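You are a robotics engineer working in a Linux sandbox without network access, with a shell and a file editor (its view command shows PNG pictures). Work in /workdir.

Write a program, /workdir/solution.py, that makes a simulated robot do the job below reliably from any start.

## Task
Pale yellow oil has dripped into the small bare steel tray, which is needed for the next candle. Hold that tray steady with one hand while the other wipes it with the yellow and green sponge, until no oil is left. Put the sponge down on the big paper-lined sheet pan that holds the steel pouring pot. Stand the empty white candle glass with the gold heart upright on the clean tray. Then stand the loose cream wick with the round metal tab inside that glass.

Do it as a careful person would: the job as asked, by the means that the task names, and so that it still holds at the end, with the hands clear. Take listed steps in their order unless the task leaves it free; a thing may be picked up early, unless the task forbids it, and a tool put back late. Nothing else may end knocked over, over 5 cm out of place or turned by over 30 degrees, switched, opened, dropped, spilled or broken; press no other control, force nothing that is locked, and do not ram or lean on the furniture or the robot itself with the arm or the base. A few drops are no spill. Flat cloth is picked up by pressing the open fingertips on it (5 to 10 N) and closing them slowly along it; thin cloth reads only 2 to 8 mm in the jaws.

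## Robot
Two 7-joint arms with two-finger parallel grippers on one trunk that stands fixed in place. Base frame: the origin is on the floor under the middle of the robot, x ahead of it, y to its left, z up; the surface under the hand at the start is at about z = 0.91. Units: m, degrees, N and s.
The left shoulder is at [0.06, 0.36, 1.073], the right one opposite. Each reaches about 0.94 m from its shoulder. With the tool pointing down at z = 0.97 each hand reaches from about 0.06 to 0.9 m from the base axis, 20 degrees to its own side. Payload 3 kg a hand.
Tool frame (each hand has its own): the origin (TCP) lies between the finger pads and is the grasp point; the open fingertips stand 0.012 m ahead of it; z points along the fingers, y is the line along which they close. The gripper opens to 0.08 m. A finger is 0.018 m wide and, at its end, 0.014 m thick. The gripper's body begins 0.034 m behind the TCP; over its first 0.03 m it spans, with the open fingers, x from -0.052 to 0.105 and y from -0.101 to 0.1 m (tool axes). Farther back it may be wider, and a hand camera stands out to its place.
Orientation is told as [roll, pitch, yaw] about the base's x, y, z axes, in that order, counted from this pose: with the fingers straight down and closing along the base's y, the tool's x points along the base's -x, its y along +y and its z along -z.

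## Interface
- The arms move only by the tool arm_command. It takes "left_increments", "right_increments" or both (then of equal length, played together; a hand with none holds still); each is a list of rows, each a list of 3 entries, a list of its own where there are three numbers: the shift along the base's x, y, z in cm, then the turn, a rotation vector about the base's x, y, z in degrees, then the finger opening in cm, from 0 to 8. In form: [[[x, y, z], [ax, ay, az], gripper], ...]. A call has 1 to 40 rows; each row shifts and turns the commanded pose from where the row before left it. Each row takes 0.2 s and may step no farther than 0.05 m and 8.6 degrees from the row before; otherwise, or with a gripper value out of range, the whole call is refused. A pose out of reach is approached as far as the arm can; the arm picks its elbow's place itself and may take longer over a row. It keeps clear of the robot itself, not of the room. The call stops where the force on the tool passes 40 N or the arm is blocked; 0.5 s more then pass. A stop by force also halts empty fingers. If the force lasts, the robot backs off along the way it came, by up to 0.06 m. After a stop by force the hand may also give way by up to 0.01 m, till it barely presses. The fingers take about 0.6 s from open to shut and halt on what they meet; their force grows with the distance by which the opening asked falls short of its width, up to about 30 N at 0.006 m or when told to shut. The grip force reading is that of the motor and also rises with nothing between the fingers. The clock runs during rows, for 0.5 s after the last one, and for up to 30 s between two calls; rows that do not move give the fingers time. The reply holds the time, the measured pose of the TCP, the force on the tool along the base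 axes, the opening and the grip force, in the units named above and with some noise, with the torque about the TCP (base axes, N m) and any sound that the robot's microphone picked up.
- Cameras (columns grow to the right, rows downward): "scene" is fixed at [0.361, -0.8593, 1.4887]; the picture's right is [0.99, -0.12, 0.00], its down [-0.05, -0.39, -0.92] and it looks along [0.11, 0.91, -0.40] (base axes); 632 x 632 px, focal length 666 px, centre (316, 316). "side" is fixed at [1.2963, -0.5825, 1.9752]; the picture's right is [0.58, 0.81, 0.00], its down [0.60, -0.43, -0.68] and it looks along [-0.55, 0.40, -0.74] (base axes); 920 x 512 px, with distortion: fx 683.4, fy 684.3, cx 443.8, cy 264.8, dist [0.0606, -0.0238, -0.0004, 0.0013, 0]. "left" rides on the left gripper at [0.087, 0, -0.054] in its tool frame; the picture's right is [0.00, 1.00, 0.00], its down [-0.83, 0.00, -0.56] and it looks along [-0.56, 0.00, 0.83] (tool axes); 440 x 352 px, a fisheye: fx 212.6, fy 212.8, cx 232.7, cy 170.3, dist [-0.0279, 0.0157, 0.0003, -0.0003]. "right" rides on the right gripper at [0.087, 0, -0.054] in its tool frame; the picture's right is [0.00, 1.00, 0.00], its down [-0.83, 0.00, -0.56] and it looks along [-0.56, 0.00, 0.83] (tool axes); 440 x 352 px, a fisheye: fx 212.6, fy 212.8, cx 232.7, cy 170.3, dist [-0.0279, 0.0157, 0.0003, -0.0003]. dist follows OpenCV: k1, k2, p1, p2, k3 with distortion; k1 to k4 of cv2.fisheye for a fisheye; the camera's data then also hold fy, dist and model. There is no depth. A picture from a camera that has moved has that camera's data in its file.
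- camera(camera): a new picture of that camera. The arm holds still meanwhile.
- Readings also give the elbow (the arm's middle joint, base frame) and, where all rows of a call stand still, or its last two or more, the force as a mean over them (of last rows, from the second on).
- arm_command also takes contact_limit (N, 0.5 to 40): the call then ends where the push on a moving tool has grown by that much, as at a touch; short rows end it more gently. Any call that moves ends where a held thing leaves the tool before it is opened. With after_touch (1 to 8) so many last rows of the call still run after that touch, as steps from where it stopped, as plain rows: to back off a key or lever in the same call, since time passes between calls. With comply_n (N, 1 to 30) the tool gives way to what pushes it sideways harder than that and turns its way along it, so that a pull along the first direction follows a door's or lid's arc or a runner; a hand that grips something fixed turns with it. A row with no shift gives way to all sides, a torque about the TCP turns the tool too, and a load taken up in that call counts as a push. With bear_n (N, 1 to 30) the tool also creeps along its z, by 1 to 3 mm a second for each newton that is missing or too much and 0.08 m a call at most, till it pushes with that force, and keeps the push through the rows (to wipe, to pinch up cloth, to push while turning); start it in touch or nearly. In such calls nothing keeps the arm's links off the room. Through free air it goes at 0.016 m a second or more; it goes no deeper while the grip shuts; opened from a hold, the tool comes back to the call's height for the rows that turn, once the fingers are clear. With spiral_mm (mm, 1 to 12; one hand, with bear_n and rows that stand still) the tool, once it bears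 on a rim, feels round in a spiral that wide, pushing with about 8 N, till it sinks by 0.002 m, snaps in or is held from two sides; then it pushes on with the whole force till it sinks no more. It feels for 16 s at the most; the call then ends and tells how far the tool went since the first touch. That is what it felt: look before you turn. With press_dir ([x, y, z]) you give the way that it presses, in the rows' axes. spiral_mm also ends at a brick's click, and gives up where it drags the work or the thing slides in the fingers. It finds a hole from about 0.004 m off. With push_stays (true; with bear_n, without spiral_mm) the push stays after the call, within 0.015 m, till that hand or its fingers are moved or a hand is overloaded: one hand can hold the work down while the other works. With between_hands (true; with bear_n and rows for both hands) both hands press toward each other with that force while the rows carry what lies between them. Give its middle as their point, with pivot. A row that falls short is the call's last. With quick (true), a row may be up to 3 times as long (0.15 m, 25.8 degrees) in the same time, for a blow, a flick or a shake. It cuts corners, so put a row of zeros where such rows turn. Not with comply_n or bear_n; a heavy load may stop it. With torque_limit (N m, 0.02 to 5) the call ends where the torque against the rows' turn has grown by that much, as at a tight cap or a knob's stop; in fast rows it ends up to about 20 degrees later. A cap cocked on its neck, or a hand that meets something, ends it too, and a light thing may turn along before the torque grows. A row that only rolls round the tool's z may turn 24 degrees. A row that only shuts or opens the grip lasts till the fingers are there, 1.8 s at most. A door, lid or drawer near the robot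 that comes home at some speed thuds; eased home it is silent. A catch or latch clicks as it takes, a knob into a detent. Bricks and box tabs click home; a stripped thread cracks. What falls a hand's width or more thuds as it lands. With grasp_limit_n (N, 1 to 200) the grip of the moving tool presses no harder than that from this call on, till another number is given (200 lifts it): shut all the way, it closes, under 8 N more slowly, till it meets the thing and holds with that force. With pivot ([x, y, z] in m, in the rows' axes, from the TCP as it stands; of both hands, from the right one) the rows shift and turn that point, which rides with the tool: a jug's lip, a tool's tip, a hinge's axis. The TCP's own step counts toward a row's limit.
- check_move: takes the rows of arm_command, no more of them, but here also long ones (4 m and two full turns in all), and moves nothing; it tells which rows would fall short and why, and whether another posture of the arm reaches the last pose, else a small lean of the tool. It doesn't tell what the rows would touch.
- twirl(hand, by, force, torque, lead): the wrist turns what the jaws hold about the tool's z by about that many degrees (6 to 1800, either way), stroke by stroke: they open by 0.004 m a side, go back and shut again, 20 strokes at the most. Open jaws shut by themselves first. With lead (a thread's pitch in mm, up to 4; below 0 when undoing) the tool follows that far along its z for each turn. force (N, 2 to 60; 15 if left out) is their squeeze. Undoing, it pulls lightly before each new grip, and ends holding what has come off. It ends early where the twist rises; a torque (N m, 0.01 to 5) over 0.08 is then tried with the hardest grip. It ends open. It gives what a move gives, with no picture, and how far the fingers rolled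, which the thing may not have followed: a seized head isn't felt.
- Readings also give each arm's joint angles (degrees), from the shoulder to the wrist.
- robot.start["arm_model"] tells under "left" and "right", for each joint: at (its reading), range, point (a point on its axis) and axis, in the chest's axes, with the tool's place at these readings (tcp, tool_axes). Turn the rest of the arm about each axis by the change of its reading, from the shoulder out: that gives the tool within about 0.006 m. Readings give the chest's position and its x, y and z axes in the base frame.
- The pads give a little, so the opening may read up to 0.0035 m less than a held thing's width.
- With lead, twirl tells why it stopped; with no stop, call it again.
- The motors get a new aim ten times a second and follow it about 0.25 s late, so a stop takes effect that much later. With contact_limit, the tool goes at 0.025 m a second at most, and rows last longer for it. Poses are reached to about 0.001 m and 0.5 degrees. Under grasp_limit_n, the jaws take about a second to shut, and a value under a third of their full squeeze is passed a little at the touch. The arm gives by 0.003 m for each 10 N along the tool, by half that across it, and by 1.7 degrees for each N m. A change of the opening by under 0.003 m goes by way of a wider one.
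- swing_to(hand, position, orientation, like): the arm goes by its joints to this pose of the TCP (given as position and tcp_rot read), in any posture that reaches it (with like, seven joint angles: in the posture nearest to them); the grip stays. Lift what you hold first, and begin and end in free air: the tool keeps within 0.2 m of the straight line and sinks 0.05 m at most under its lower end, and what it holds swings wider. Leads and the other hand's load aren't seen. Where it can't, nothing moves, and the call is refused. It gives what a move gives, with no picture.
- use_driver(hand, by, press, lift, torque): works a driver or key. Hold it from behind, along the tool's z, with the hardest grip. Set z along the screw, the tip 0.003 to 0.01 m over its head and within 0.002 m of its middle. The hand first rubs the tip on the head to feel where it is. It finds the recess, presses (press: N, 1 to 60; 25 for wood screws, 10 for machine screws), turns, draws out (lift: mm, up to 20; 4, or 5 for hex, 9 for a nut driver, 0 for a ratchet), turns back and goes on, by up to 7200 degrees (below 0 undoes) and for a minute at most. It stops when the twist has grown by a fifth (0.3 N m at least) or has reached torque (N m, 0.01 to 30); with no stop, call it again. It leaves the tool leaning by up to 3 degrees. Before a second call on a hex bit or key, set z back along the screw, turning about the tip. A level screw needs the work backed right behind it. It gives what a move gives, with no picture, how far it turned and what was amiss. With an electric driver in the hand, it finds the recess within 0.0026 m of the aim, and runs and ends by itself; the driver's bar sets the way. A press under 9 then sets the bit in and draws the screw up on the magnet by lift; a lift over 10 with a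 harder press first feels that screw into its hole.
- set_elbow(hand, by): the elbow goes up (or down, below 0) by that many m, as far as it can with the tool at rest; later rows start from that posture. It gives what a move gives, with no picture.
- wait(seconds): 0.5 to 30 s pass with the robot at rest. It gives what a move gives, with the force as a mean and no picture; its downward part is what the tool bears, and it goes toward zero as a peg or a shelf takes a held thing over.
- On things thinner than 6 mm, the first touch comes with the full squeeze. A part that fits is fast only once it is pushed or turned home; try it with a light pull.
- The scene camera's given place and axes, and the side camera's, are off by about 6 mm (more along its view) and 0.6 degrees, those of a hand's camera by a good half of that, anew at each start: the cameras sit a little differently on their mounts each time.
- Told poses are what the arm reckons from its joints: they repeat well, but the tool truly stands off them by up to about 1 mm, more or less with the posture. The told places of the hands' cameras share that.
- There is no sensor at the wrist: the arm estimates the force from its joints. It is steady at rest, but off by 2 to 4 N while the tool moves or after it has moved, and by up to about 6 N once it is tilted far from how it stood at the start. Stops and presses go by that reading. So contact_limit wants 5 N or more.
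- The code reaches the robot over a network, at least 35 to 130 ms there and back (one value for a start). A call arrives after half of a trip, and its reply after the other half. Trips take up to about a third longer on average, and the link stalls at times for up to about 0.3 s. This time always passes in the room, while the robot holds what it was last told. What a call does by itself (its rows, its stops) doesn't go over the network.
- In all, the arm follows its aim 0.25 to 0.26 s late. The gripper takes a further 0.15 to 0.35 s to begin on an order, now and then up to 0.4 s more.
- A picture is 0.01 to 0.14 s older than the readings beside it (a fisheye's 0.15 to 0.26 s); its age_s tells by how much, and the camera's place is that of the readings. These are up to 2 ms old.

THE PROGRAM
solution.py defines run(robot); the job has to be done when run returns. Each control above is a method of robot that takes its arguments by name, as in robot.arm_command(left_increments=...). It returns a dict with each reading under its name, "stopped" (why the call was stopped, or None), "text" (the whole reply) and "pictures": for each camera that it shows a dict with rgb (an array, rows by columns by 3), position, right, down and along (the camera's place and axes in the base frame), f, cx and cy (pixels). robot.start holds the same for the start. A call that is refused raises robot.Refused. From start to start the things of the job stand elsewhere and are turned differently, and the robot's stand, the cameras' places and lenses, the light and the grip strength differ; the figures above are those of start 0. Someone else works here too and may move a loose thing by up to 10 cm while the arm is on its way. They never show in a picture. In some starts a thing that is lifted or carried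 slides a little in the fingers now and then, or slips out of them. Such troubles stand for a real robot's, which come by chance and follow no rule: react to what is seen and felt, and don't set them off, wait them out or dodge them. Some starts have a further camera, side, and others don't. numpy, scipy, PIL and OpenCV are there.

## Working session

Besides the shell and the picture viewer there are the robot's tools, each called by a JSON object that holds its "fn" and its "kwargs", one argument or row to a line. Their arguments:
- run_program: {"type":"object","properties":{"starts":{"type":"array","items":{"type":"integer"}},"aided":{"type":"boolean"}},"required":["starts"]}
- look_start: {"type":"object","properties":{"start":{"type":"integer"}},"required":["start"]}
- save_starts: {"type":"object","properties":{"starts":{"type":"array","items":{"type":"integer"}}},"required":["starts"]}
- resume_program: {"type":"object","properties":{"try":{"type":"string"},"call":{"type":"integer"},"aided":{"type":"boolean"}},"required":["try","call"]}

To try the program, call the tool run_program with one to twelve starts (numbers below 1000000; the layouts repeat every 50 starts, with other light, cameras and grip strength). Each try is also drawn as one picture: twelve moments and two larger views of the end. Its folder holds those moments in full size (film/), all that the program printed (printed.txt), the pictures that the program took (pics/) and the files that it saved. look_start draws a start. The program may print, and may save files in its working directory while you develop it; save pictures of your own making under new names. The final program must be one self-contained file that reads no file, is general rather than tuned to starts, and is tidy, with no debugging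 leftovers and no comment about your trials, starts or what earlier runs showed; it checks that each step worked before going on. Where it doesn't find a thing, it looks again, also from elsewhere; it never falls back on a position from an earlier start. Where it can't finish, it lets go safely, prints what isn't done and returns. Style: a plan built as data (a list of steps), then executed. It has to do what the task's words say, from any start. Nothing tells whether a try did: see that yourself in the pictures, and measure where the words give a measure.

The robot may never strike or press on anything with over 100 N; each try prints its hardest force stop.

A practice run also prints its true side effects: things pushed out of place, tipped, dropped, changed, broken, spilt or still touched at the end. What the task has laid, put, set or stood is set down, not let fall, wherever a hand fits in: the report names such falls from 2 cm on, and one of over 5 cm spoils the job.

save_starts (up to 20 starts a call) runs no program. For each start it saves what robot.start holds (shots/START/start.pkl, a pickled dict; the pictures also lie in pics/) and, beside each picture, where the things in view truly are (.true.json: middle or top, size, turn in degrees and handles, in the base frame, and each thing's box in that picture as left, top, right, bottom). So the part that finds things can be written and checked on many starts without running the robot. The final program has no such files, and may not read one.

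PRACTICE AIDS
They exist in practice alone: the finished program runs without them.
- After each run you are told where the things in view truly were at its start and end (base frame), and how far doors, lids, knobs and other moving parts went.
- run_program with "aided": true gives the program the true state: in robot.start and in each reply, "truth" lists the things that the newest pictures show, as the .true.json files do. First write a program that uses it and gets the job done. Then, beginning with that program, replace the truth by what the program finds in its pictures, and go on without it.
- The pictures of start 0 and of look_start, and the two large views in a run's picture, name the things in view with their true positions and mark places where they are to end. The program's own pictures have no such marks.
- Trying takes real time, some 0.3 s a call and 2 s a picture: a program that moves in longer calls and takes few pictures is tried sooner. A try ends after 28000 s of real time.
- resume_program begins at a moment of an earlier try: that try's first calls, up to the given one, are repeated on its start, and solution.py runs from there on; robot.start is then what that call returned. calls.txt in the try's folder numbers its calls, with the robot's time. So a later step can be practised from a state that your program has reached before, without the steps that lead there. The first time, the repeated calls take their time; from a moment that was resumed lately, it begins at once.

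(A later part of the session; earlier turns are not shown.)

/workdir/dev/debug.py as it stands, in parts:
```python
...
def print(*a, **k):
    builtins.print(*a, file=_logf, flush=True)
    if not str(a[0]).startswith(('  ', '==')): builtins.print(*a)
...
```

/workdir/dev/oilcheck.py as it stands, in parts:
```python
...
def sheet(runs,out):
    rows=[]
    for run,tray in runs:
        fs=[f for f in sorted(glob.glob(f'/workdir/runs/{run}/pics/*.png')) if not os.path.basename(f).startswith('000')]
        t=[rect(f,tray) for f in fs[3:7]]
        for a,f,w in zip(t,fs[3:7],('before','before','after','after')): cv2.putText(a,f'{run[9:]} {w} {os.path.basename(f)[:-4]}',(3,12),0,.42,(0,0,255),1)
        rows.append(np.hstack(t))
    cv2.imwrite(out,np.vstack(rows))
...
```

{"fn": "run_program", "kwargs": {
  "starts": [801,807,812,816,821,826,832,837,843,847]
}}

```text
start 801: the program ran to its end; ended at 164 s after 108 calls; force stops 0; side effects: none; picture: runs/091_start801/film.png
truly, at the start (base frame, m): sponge middle [0.569, -0.128, 0.926]; drip tray middle [0.52, 0.13, 0.915], turned -90.0 degrees; front sheet pan top [0.835, -0.074, 0.912], turned -91.0 degrees; candle glass middle [0.816, -0.009, 0.956], turned -91.0 degrees; drip tray top [0.523, 0.13, 0.912], turned -90.0 degrees; tabbed wick middle [0.849, -0.077, 0.918], turned -91.0 degrees; kitchen scale tare button middle [0.694, 0.465, 0.929], slid to -0.0 (shut 0.0, open 0.002); candle glass middle [0.818, 0.093, 0.956], turned -91.0 degrees; curled label strip middle [0.732, 0.031, 0.927], turned -91.0 degrees; label drawer middle [0.587, 0.28, 0.829], slid to 0.0 (shut 0.0, open 0.3); kitchen scale middle [0.78, 0.52, 0.919], turned -90.0 degrees
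truly, at the end (base frame, m): sponge middle [0.745, -0.143, 0.929]; drip tray middle [0.52, 0.13, 0.915], turned -90.0 degrees; front sheet pan top [0.835, -0.074, 0.912], turned -91.0 degrees; candle glass middle [0.517, 0.131, 0.957], turned -74.0 degrees; drip tray top [0.523, 0.13, 0.912], turned -90.0 degrees; tabbed wick middle [0.517, 0.133, 1.005], turned 55.0 degrees; kitchen scale tare button middle [0.694, 0.465, 0.929], slid to -0.0 (shut 0.0, open 0.002); tool drawer middle [0.587, -0.48, 0.829], slid to 0.0 (shut 0.0, open 0.3)
truly, parts that move: kitchen scale tare button slides from 0 (shut) to 2 (open) mm: -0 at the start, -0 to -0 on the way, -0 at the end; label drawer slides from 0 (shut) to 300 (open) mm: 0 at the start, 0 to 0 on the way, 0 at the end; tool drawer slides from 0 (shut) to 300 (open) mm: 0 at the start, 0 to 0 on the way, 0 at the end; thermometer key slides from 0 (shut) to 2 (open) mm: -0 at the start, -0 to -0 on the way, -0 at the end
Done.

start 807: the program ran to its end; ended at 179 s after 109 calls; force stops 0; side effects: none; picture: runs/091_start807/film.png
truly, at the start (base frame, m): sponge middle [0.41, -0.086, 0.926]; drip tray middle [0.472, 0.196, 0.915], turned -173.0 degrees; front sheet pan top [0.785, -0.024, 0.912], turned -91.0 degrees; candle glass middle [0.766, 0.041, 0.956], turned -91.0 degrees; drip tray top [0.472, 0.193, 0.912], turned -173.0 degrees; tabbed wick middle [0.799, -0.027, 0.918], turned -91.0 degrees; kitchen scale tare button middle [0.644, 0.515, 0.929], slid to -0.0 (shut 0.0, open 0.002); stirring stick middle [0.79, -0.194, 0.914], turned -3.0 degrees; stirring stick middle [0.788, -0.143, 0.914], turned -2.0 degrees; curled label strip middle [0.682,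 0.081, 0.927], turned -91.0 degrees; candle glass middle [0.768, 0.143, 0.956], turned -91.0 degrees; kitchen scale middle [0.73, 0.57, 0.919], turned -90.0 degrees; beaker middle [0.888, -0.193, 0.947], turned 95.0 degrees; beaker middle [0.884, -0.136, 0.947], turned 95.0 degrees; sheet pan middle [0.785, -0.024, 0.923], turned -91.0 degrees; parchment liner middle [0.793, -0.024, 0.914], its own corners [[0.64, 0.187, 0.913], [0.635, -0.231, 0.913], [0.939, -0.213, 0.932], [0.943, 0.161, 0.93]], 100% lying open
truly, at the end (base frame, m): sponge middle [0.696, -0.094, 0.929]; drip tray middle [0.473, 0.196, 0.915], turned -173.0 degrees; front sheet pan top [0.785, -0.024, 0.912], turned -91.0 degrees; candle glass middle [0.478, 0.198, 0.957], turned -65.0 degrees; drip tray top [0.473, 0.193, 0.912], turned -173.0 degrees; tabbed wick middle [0.486, 0.195, 1.005], turned 58.0 degrees; kitchen scale tare button middle [0.644, 0.515, 0.929], slid to -0.0 (shut 0.0, open 0.002); fig candle middle [0.68, -0.56, 0.954], turned -90.0 degrees; tool drawer middle [0.537, -0.43, 0.829], slid to 0.0 (shut 0.0, open 0.3)
truly, parts that move: kitchen scale tare button slides from 0 (shut) to 2 (open) mm: -0 at the start, -0 to -0 on the way, -0 at the end; label drawer slides from 0 (shut) to 300 (open) mm: 0 at the start, 0 to 0 on the way, 0 at the end; tool drawer slides from 0 (shut) to 300 (open) mm: 0 at the start, 0 to 0 on the way, 0 at the end; thermometer key slides from 0 (shut) to 2 (open) mm: -0 at the start, -0 to -0 on the way, -0 at the end
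Done.

start 812: the program ran to its end; ended at 241 s after 158 calls; force stops 0; side effects: none; picture: runs/091_start812/film.png
truly, at the start (base frame, m): sponge middle [0.438, -0.128, 0.926]; drip tray middle [0.47, 0.18, 0.915], turned -90.0 degrees; front sheet pan top [0.785, -0.024, 0.912], turned -91.0 degrees; candle glass middle [0.766, 0.041, 0.956], turned -91.0 degrees; drip tray top [0.473, 0.18, 0.912], turned -90.0 degrees; tabbed wick middle [0.799, -0.027, 0.918], turned -91.0 degrees; stirring stick middle [0.79, -0.194, 0.914], turned -3.0 degrees; stirring stick middle [0.788, -0.143, 0.914], turned -2.0 degrees; beaker middle [0.888, -0.193, 0.947], turned 95.0 degrees; sheet pan middle [0.785, -0.024, 0.923], turned -91.0 degrees; beaker middle [0.884, -0.136, 0.947], turned 95.0 degrees; parchment liner middle [0.793, -0.024, 0.914], its own corners [[0.64, 0.187, 0.913], [0.635, -0.231, 0.913], [0.939, -0.213, 0.932], [0.943, 0.161, 0.93]], 100% lying open; curled label strip middle [0.682, 0.081, 0.927], turned -91.0 degrees; kitchen scale tare button middle [0.644, 0.515, 0.929], slid to -0.0 (shut 0.0, open 0.002); fig candle middle [0.68, -0.56, 0.954], turned -90.0 degrees; candle glass middle [0.768, 0.143, 0.956], turned -91.0 degrees
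truly, at the end (base frame, m): sponge middle [0.692, -0.092, 0.929]; drip tray middle [0.47, 0.18, 0.915], turned -90.0 degrees; front sheet pan top [0.785, -0.024, 0.912], turned -91.0 degrees; candle glass middle [0.473, 0.186, 0.957], turned -79.0 degrees; drip tray top [0.473, 0.18, 0.912], turned -90.0 degrees; tabbed wick middle [0.475, 0.184, 1.005], turned 69.0 degrees; kitchen scale tare button middle [0.644, 0.515, 0.929], slid to -0.0 (shut 0.0, open 0.002); fig candle middle [0.68, -0.56, 0.954], turned -90.0 degrees; tool drawer middle [0.537, -0.43, 0.829], slid to 0.0 (shut 0.0, open 0.3)
truly, parts that move: kitchen scale tare button slides from 0 (shut) to 2 (open) mm: -0 at the start, -0 to -0 on the way, -0 at the end; label drawer slides from 0 (shut) to 300 (open) mm: 0 at the start, 0 to 0 on the way, 0 at the end; tool drawer slides from 0 (shut) to 300 (open) mm: 0 at the start, 0 to 0 on the way, 0 at the end; thermometer key slides from 0 (shut) to 2 (open) mm: -0 at the start, -0 to -0 on the way, -0 at the end
stand the wick in the glass: the wick isn't seen standing in the glass
Done.

start 816: the program ran to its end; ended at 171 s after 110 calls; force stops 0; side effects: none; picture: runs/091_start816/film.png
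truly, at the start (base frame, m): sponge middle [0.348, -0.085, 0.926]; drip tray middle [0.429, 0.136, 0.915], turned 62.0 degrees; front sheet pan top [0.735, -0.074, 0.912], turned -91.0 degrees; candle glass middle [0.716, -0.009, 0.956], turned -91.0 degrees; drip tray top [0.426, 0.137, 0.912], turned 62.0 degrees; tabbed wick middle [0.749, -0.077, 0.918], turned -91.0 degrees; candle glass middle [0.718, 0.093, 0.956], turned -91.0 degrees; curled label strip middle [0.632, 0.031, 0.927], turned -91.0 degrees; pouring pot middle [0.819, 0.03, 0.972], turned 89.0 degrees; kitchen scale tare button middle [0.594, 0.465, 0.929], slid to -0.0 (shut 0.0, open 0.002); stirring stick middle [0.74, -0.244, 0.914], turned -3.0 degrees; stirring stick middle [0.738, -0.193, 0.914], turned -2.0 degrees; beaker middle [0.838, -0.243, 0.947], turned 95.0 degrees; label drawer middle [0.487, 0.28, 0.829], slid to 0.0 (shut 0.0, open 0.3); kitchen scale middle [0.68, 0.52, 0.919], turned -90.0 degrees; beaker middle [0.834, -0.186, 0.947], turned 95.0 degrees
truly, at the end (base frame, m): sponge middle [0.647, -0.142, 0.929]; drip tray middle [0.429, 0.136, 0.915], turned 62.0 degrees; front sheet pan top [0.735, -0.074, 0.912], turned -91.0 degrees; candle glass middle [0.432, 0.137, 0.957], turned -74.0 degrees; drip tray top [0.426, 0.137, 0.912], turned 62.0 degrees; tabbed wick middle [0.436, 0.133, 1.005], turned 48.0 degrees; kitchen scale tare button middle [0.594, 0.465, 0.929], slid to -0.0 (shut 0.0, open 0.002); fig candle middle [0.63, -0.61, 0.954], turned -90.0 degrees; thermometer key middle [0.6, 0.662, 0.924], slid to -0.0 (shut 0.0, open 0.002); tool drawer middle [0.487, -0.48, 0.829], slid to 0.0 (shut 0.0, open 0.3); probe thermometer middle [0.6,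 0.76, 0.917], turned -90.0 degrees; kitchen scale middle [0.68, 0.52, 0.919], turned -90.0 degrees; pine candle middle [0.65, -0.73, 0.954], turned -90.0 degrees
truly, parts that move: kitchen scale tare button slides from 0 (shut) to 2 (open) mm: -0 at the start, -0 to -0 on the way, -0 at the end; label drawer slides from 0 (shut) to 300 (open) mm: 0 at the start, 0 to 0 on the way, 0 at the end; tool drawer slides from 0 (shut) to 300 (open) mm: 0 at the start, 0 to 0 on the way, 0 at the end; thermometer key slides from 0 (shut) to 2 (open) mm: -0 at the start, -0 to -0 on the way, -0 at the end
Done.

start 821: the program ran to its end; ended at 180 s after 112 calls; force stops 0; side effects: none; picture: runs/091_start821/film.png
truly, at the start (base frame, m): sponge middle [0.469, 0.017, 0.926]; drip tray middle [0.47, 0.18, 0.915], turned -90.0 degrees; front sheet pan top [0.785, -0.024, 0.912], turned -91.0 degrees; candle glass middle [0.766, 0.041, 0.956], turned -91.0 degrees; drip tray top [0.473, 0.18, 0.912], turned -90.0 degrees; tabbed wick middle [0.799, -0.027, 0.918], turned -91.0 degrees; kitchen scale tare button middle [0.644, 0.515, 0.929], slid to -0.0 (shut 0.0, open 0.002); stirring stick middle [0.788, -0.143, 0.914], turned -2.0 degrees; stirring stick middle [0.79, -0.194, 0.914], turned -3.0 degrees; sheet pan middle [0.785, -0.024, 0.923], turned -91.0 degrees; beaker middle [0.884, -0.136, 0.947], turned 95.0 degrees; parchment liner middle [0.793, -0.024, 0.914], its own corners [[0.64, 0.187, 0.913], [0.635, -0.231, 0.913], [0.939, -0.213, 0.932], [0.943, 0.161, 0.93]], 100% lying open; beaker middle [0.888, -0.193, 0.947], turned 95.0 degrees; curled label strip middle [0.682, 0.081, 0.927], turned -91.0 degrees
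truly, at the end (base frame, m): sponge middle [0.683, -0.114, 0.929]; drip tray middle [0.47, 0.18, 0.915], turned -90.0 degrees; front sheet pan top [0.785, -0.024, 0.912], turned -91.0 degrees; candle glass middle [0.469, 0.183, 0.957], turned -80.0 degrees; drip tray top [0.473, 0.18, 0.912], turned -90.0 degrees; tabbed wick middle [0.474, 0.178, 1.005], turned 56.0 degrees; kitchen scale tare button middle [0.644, 0.515, 0.929], slid to -0.0 (shut 0.0, open 0.002); fig candle middle [0.68, -0.56, 0.954], turned -90.0 degrees; tool drawer middle [0.537, -0.43, 0.829], slid to 0.0 (shut 0.0, open 0.3)
truly, parts that move: kitchen scale tare button slides from 0 (shut) to 2 (open) mm: -0 at the start, -0 to -0 on the way, -0 at the end; label drawer slides from 0 (shut) to 300 (open) mm: 0 at the start, 0 to 0 on the way, 0 at the end; tool drawer slides from 0 (shut) to 300 (open) mm: 0 at the start, 0 to 0 on the way, 0 at the end; thermometer key slides from 0 (shut) to 2 (open) mm: -0 at the start, -0 to -0 on the way, -0 at the end
Done.

start 826: the program ran to its end; ended at 178 s after 108 calls; force stops 0; side effects: none; picture: runs/091_start826/film.png
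truly, at the start (base frame, m): sponge middle [0.352, -0.125, 0.926]; drip tray middle [0.41, 0.095, 0.915], turned 150.0 degrees; front sheet pan top [0.735, -0.124, 0.912], turned -91.0 degrees; candle glass middle [0.716, -0.059, 0.956], turned -91.0 degrees; drip tray top [0.409, 0.092, 0.912], turned 150.0 degrees; tabbed wick middle [0.749, -0.127, 0.918], turned -91.0 degrees; curled label strip middle [0.632, -0.019, 0.927], turned -91.0 degrees; candle glass middle [0.718, 0.043, 0.956], turned -91.0 degrees
truly, at the end (base frame, m): sponge middle [0.644, -0.193, 0.929]; drip tray middle [0.41, 0.095, 0.915], turned 150.0 degrees; front sheet pan top [0.735, -0.124, 0.912], turned -91.0 degrees; candle glass middle [0.415, 0.091, 0.957], turned -62.0 degrees; drip tray top [0.409, 0.093, 0.912], turned 150.0 degrees; tabbed wick middle [0.419, 0.088, 1.005], turned 59.0 degrees; kitchen scale tare button middle [0.594, 0.415, 0.929], slid to -0.0 (shut 0.0, open 0.002); thermometer key middle [0.6, 0.612, 0.924], slid to -0.0 (shut 0.0, open 0.002); probe thermometer middle [0.6, 0.71, 0.917], turned -90.0 degrees; fig candle middle [0.63, -0.66, 0.954], turned -90.0 degrees; tool drawer middle [0.487, -0.53, 0.829], slid to 0.0 (shut 0.0, open 0.3); kitchen scale middle [0.68, 0.47, 0.919], turned -90.0 degrees
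truly, parts that move: kitchen scale tare button slides from 0 (shut) to 2 (open) mm: -0 at the start, -0 to -0 on the way, -0 at the end; label drawer slides from 0 (shut) to 300 (open) mm: 0 at the start, 0 to 0 on the way, 0 at the end; tool drawer slides from 0 (shut) to 300 (open) mm: 0 at the start, 0 to 0 on the way, 0 at the end; thermometer key slides from 0 (shut) to 2 (open) mm: -0 at the start, -0 to -0 on the way, -0 at the end
Done.

start 832: the program ran to its end; ended at 187 s after 115 calls; force stops 0; side effects: none; picture: runs/091_start832/film.png
truly, at the start (base frame, m): sponge middle [0.409, -0.08, 0.926]; drip tray middle [0.451, 0.125, 0.915], turned -29.0 degrees; front sheet pan top [0.785, -0.074, 0.912], turned -91.0 degrees; candle glass middle [0.766, -0.009, 0.956], turned -91.0 degrees; drip tray top [0.452, 0.128, 0.912], turned -29.0 degrees; tabbed wick middle [0.799, -0.077, 0.918], turned -91.0 degrees; stirring stick middle [0.79, -0.244, 0.914], turned -3.0 degrees; stirring stick middle [0.788, -0.193, 0.914], turned -2.0 degrees; sheet pan middle [0.785, -0.074, 0.923], turned -91.0 degrees; parchment liner middle [0.793, -0.074, 0.914], its own corners [[0.64, 0.137, 0.913], [0.635, -0.281, 0.913], [0.939, -0.263, 0.932], [0.943, 0.111, 0.93]], 100% lying open; beaker middle [0.888, -0.243, 0.947], turned 95.0 degrees; beaker middle [0.884, -0.186, 0.947], turned 95.0 degrees; curled label strip middle [0.682, 0.031, 0.927], turned -91.0 degrees; kitchen scale tare button middle [0.644, 0.465, 0.929], slid to -0.0 (shut 0.0, open 0.002)
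truly, at the end (base frame, m): sponge middle [0.7, -0.143, 0.929]; drip tray middle [0.451, 0.125, 0.915], turned -29.0 degrees; front sheet pan top [0.785, -0.074, 0.912], turned -91.0 degrees; candle glass middle [0.45, 0.127, 0.957], turned -67.0 degrees; drip tray top [0.452, 0.127, 0.912], turned -29.0 degrees; tabbed wick middle [0.452, 0.131, 1.005], turned 60.0 degrees; kitchen scale tare button middle [0.644, 0.465, 0.929], slid to -0.0 (shut 0.0, open 0.002); fig candle middle [0.68, -0.61, 0.954], turned -90.0 degrees; tool drawer middle [0.537, -0.48, 0.829], slid to 0.0 (shut 0.0, open 0.3); thermometer key middle [0.65, 0.662, 0.924], slid to -0.0 (shut 0.0, open 0.002); probe thermometer middle [0.65, 0.76, 0.917], turned -90.0 degrees
truly, parts that move: kitchen scale tare button slides from 0 (shut) to 2 (open) mm: -0 at the start, -0 to -0 on the way, -0 at the end; label drawer slides from 0 (shut) to 300 (open) mm: 0 at the start, 0 to 0 on the way, 0 at the end; thermometer key slides from 0 (shut) to 2 (open) mm: -0 at the start, -0 to -0 on the way, -0 at the end; tool drawer slides from 0 (shut) to 300 (open) mm: 0 at the start, 0 to 0 on the way, 0 at the end
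Done.

start 837: the program ran to its end; ended at 181 s after 112 calls; force stops 0; side effects: none; picture: runs/091_start837/film.png
truly, at the start (base frame, m): sponge middle [0.472, -0.15, 0.926]; drip tray middle [0.401, 0.182, 0.915], turned 97.0 degrees; front sheet pan top [0.735, -0.024, 0.912], turned -91.0 degrees; candle glass middle [0.716, 0.041, 0.956], turned -91.0 degrees; drip tray top [0.398, 0.182, 0.912], turned 97.0 degrees; tabbed wick middle [0.749, -0.027, 0.918], turned -91.0 degrees; curled label strip middle [0.632, 0.081, 0.927], turned -91.0 degrees; candle glass middle [0.718, 0.143, 0.956], turned -91.0 degrees; stirring stick middle [0.738, -0.143, 0.914], turned -2.0 degrees; stirring stick middle [0.74, -0.194, 0.914], turned -3.0 degrees; pouring pot middle [0.819, 0.08, 0.972], turned 89.0 degrees; sheet pan middle [0.735, -0.024, 0.923], turned -91.0 degrees; parchment liner middle [0.743, -0.024, 0.914], its own corners [[0.59, 0.187, 0.913], [0.585, -0.231, 0.913], [0.889, -0.213, 0.932], [0.893, 0.161, 0.93]], 100% lying open
truly, at the end (base frame, m): sponge middle [0.649, -0.091, 0.929]; drip tray middle [0.401, 0.182, 0.915], turned 97.0 degrees; front sheet pan top [0.735, -0.024, 0.912], turned -91.0 degrees; candle glass middle [0.4, 0.183, 0.957], turned -70.0 degrees; drip tray top [0.398, 0.181, 0.912], turned 97.0 degrees; tabbed wick middle [0.406, 0.182, 1.005], turned 46.0 degrees; kitchen scale tare button middle [0.594, 0.515, 0.929], slid to -0.0 (shut 0.0, open 0.002); fig candle middle [0.63, -0.56, 0.954], turned -90.0 degrees; tool drawer middle [0.487, -0.43, 0.829], slid to 0.0 (shut 0.0, open 0.3); pine candle middle [0.65, -0.68, 0.954], turned -90.0 degrees; kitchen scale middle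 [0.68, 0.57, 0.919], turned -90.0 degrees; probe thermometer middle [0.6, 0.81, 0.917], turned -90.0 degrees; wooden lid middle [0.63, -0.8, 1.0], turned -90.0 degrees
truly, parts that move: label drawer slides from 0 (shut) to 300 (open) mm: 0 at the start, 0 to 0 on the way, 0 at the end; tool drawer slides from 0 (shut) to 300 (open) mm: 0 at the start, 0 to 0 on the way, 0 at the end; kitchen scale tare button slides from 0 (shut) to 2 (open) mm: -0 at the start, -0 to -0 on the way, -0 at the end; thermometer key slides from 0 (shut) to 2 (open) mm: -0 at the start, -0 to -0 on the way, -0 at the end
Done.

start 843: the program ran to its end; ended at 176 s after 112 calls; force stops 0; side effects: none; picture: runs/091_start843/film.png
truly, at the start (base frame, m): sponge middle [0.479, -0.169, 0.926]; drip tray middle [0.42, 0.13, 0.915], turned -90.0 degrees; front sheet pan top [0.735, -0.074, 0.912], turned -91.0 degrees; candle glass middle [0.716, -0.009, 0.956], turned -91.0 degrees; drip tray top [0.423, 0.13, 0.912], turned -90.0 degrees; tabbed wick middle [0.749, -0.077, 0.918], turned -91.0 degrees; kitchen scale tare button middle [0.594, 0.465, 0.929], slid to -0.0 (shut 0.0, open 0.002); candle glass middle [0.718, 0.093, 0.956], turned -91.0 degrees; curled label strip middle [0.632, 0.031, 0.927], turned -91.0 degrees; stirring stick middle [0.74, -0.244, 0.914], turned -3.0 degrees; stirring stick middle [0.738, -0.193, 0.914], turned -2.0 degrees; kitchen scale middle [0.68, 0.52, 0.919], turned -90.0 degrees; pouring pot middle [0.819, 0.03, 0.972], turned 89.0 degrees
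truly, at the end (base frame, m): sponge middle [0.649, -0.141, 0.929]; drip tray middle [0.42, 0.13, 0.915], turned -90.0 degrees; front sheet pan top [0.735, -0.074, 0.912], turned -91.0 degrees; candle glass middle [0.427, 0.132, 0.957], turned -72.0 degrees; drip tray top [0.423, 0.13, 0.912], turned -90.0 degrees; tabbed wick middle [0.434, 0.136, 1.005], turned 48.0 degrees; kitchen scale tare button middle [0.594, 0.465, 0.929], slid to -0.0 (shut 0.0, open 0.002); fig candle middle [0.63, -0.61, 0.954], turned -90.0 degrees; thermometer key middle [0.6, 0.662, 0.924], slid to -0.0 (shut 0.0, open 0.002); tool drawer middle [0.487, -0.48, 0.829], slid to 0.0 (shut 0.0, open 0.3); probe thermometer middle [0.6, 0.76, 0.917], turned -90.0 degrees; kitchen scale middle [0.68, 0.52, 0.919], turned -90.0 degrees; pine candle middle [0.65, -0.73, 0.954], turned -90.0 degrees
truly, parts that move: kitchen scale tare button slides from 0 (shut) to 2 (open) mm: -0 at the start, -0 to -0 on the way, -0 at the end; label drawer slides from 0 (shut) to 300 (open) mm: 0 at the start, 0 to 0 on the way, 0 at the end; tool drawer slides from 0 (shut) to 300 (open) mm: 0 at the start, 0 to 0 on the way, 0 at the end; thermometer key slides from 0 (shut) to 2 (open) mm: -0 at the start, -0 to -0 on the way, -0 at the end
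Done.

start 847: the program ran to its end; ended at 176 s after 108 calls; force stops 0; side effects: none; picture: runs/091_start847/film.png
truly, at the start (base frame, m): sponge middle [0.513, -0.153, 0.926]; drip tray middle [0.464, 0.066, 0.915], turned -19.0 degrees; front sheet pan top [0.785, -0.124, 0.912], turned -91.0 degrees; candle glass middle [0.766, -0.059, 0.956], turned -91.0 degrees; drip tray top [0.465, 0.069, 0.912], turned -19.0 degrees; tabbed wick middle [0.799, -0.127, 0.918], turned -91.0 degrees; stirring stick middle [0.788, -0.243, 0.914], turned -2.0 degrees; stirring stick middle [0.79, -0.294, 0.914], turned -3.0 degrees; curled label strip middle [0.682, -0.019, 0.927], turned -91.0 degrees; sheet pan middle [0.785, -0.124, 0.923], turned -91.0 degrees; parchment liner middle [0.793, -0.124, 0.914], its own corners [[0.64, 0.087, 0.913], [0.635, -0.331, 0.913], [0.939, -0.313, 0.932], [0.943, 0.061, 0.93]], 100% lying open; beaker middle [0.884, -0.236, 0.947], turned 95.0 degrees; beaker middle [0.888, -0.293, 0.947], turned 95.0 degrees
truly, at the end (base frame, m): sponge middle [0.7, -0.195, 0.929]; drip tray middle [0.464, 0.066, 0.915], turned -19.0 degrees; front sheet pan top [0.785, -0.124, 0.912], turned -91.0 degrees; candle glass middle [0.465, 0.068, 0.957], turned -72.0 degrees; drip tray top [0.465, 0.069, 0.912], turned -19.0 degrees; tabbed wick middle [0.466, 0.07, 1.005], turned 51.0 degrees; kitchen scale tare button middle [0.644, 0.415, 0.929], slid to -0.0 (shut 0.0, open 0.002); tool drawer middle [0.537, -0.53, 0.829], slid to 0.0 (shut 0.0, open 0.3); fig candle middle [0.68, -0.66, 0.954], turned -90.0 degrees
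truly, parts that move: label drawer slides from 0 (shut) to 300 (open) mm: 0 at the start, 0 to 0 on the way, 0 at the end; kitchen scale tare button slides from 0 (shut) to 2 (open) mm: -0 at the start, -0 to -0 on the way, -0 at the end; tool drawer slides from 0 (shut) to 300 (open) mm: 0 at the start, 0 to 0 on the way, 0 at the end; thermometer key slides from 0 (shut) to 2 (open) mm: -0 at the start, -0 to -0 on the way, -0 at the end
Done.
```

```bash
cd /workdir/dev; python3 - <<'E'
from oilcheck import *
T={801:(.52,.13,-90),807:(.472,.196,-173),812:(.47,.18,-90),816:(.429,.136,62),821:(.47,.18,-90),826:(.41,.095,150),832:(.451,.125,-29),837:(.401,.182,97),843:(.42,.13,-90),847:(.464,.066,-19)}
R=[(f'091_start{k}',v) for k,v in T.items()]
sheet(R[:5],'/tmp/oa.png'); sheet(R[5:],'/tmp/ob.png')
cv2.imwrite('/tmp/oil91.png',cv2.resize(np.hstack([cv2.imread('/tmp/oa.png'),cv2.imread('/tmp/ob.png')]),None,fx=.8,fy=.8,interpolation=cv2.INTER_AREA))
ims=[]
for k in T:
    fs=sorted(glob.glob(f'/workdir/runs/091_start{k}/film/*')); 
    if k==801: print([os.path.basename(f) for f in fs])
    a=cv2.imread(fs[-1]); a=cv2.resize(a,(380,int(380*a.shape[0]/a.shape[1]))); a=cv2.copyMakeBorder(a,0,max(0,380-a.shape[0]),0,0,0)[:380]; cv2.putText(a,str(k),(5,20),0,.7,(0,0,255),2); ims.append(a)
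cv2.imwrite('/tmp/end91.png',np.vstack([np.hstack(ims[:5]),np.hstack(ims[5:])]))
fs=sorted(glob.glob('/workdir/runs/091_start812/pics/*.png'))[-12:]
ims=[]
for f in fs:
    a=cv2.imread(f); cv2.putText(a,os.path.basename(f),(5,20),0,.6,(0,0,255),2); ims.append(a)
cv2.imwrite('/tmp/m812.png',np.vstack([np.hstack(ims[i:i+4]) for i in (0,4,8)]))
E
cd ..; cmp solution.py dev/final_candidate_091.py && echo same; grep -nE "open\(|truth|pickle|\.fit\b|import " solution.py
```

```text
['00_0s.png', '01_12s.png', '02_25s.png', '03_45s.png', '04_56s.png', '05_69s.png', '06_83s.png', '07_96s.png', '08_114s.png', '09_136s.png', '10_152s.png', '11_164s.png']
same
6:import math
7:from collections import namedtuple
9:import cv2
10:import numpy as np
11:from scipy.spatial.transform import Rotation
```

View /tmp/oil91.png

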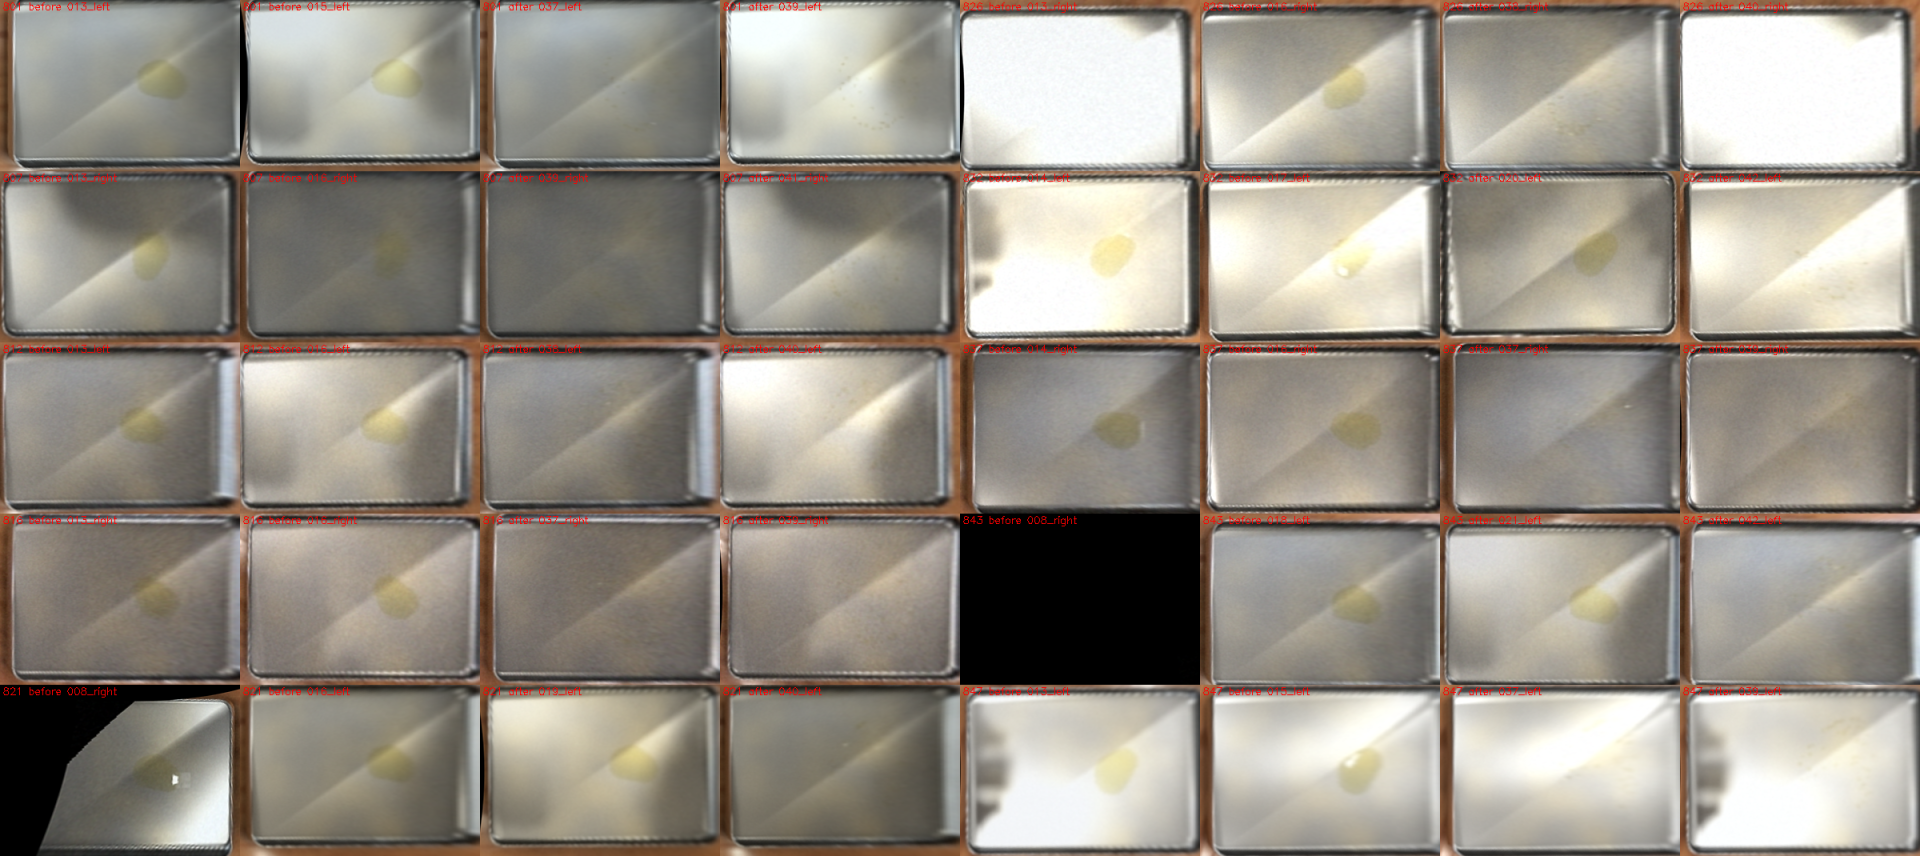

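View /tmp/end91.png

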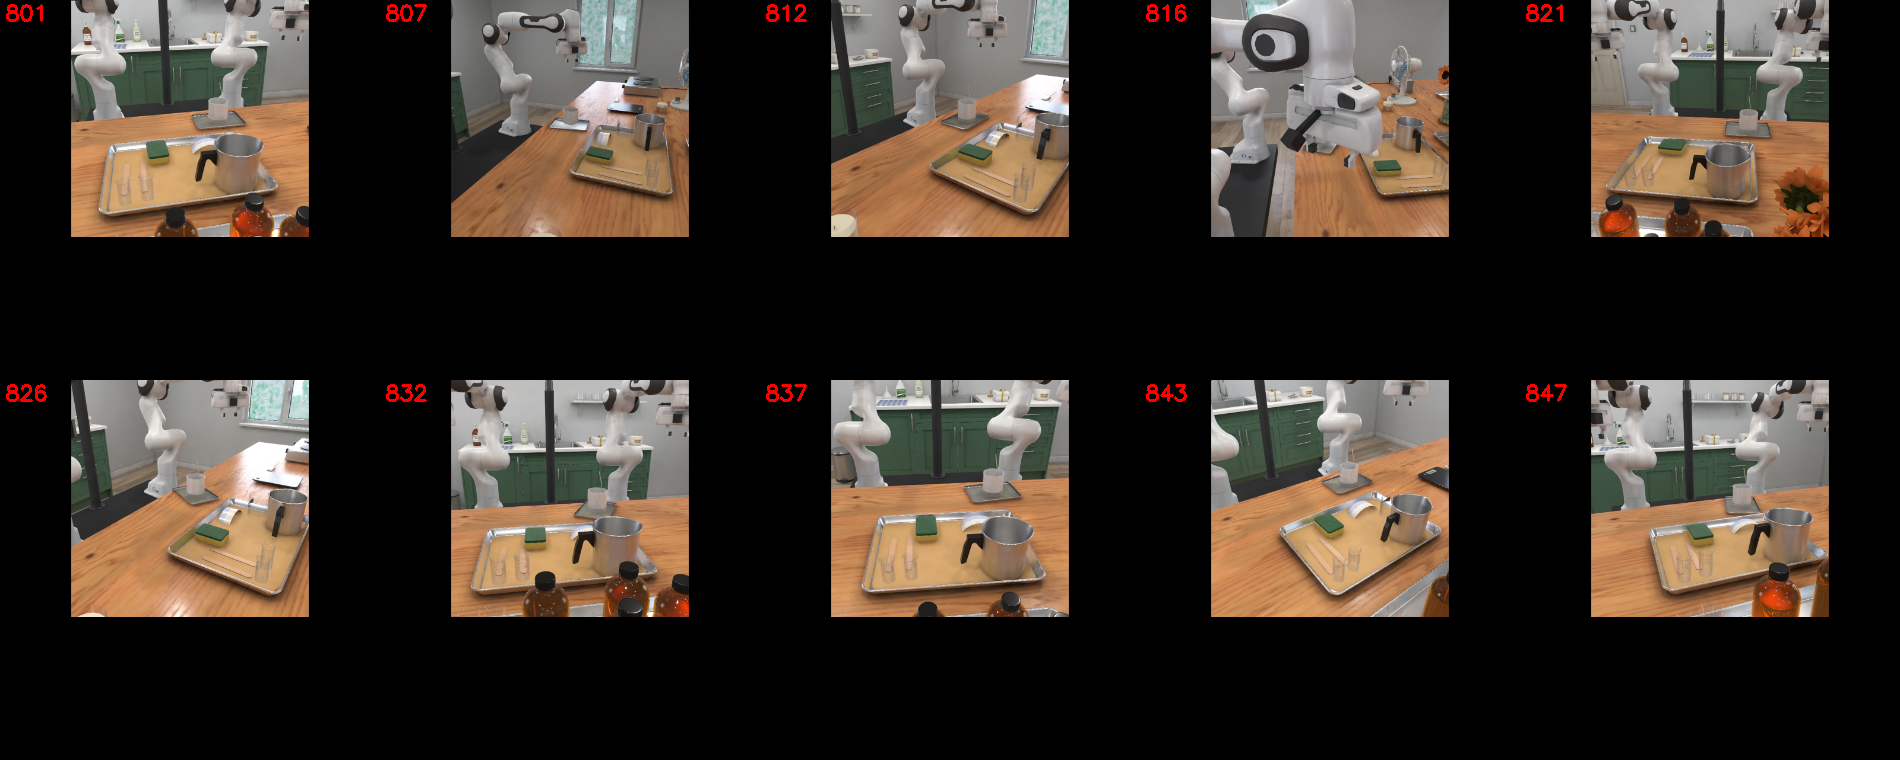

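View /tmp/m812.png

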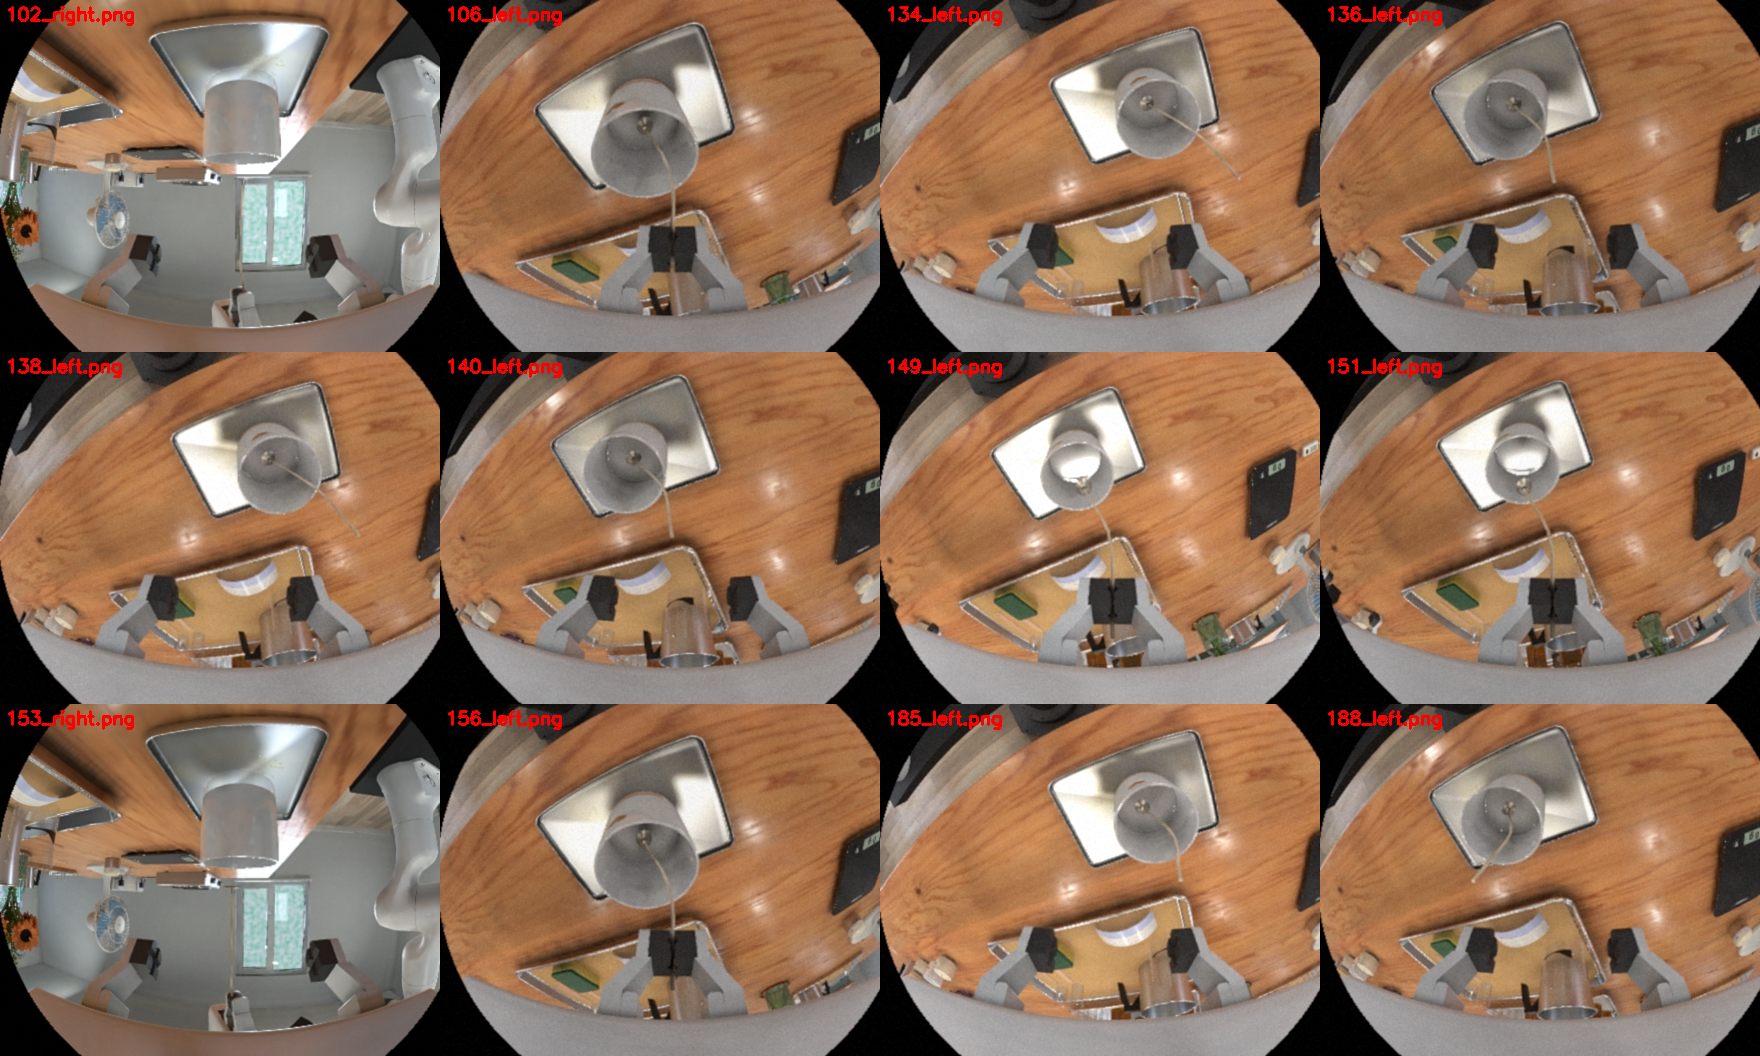

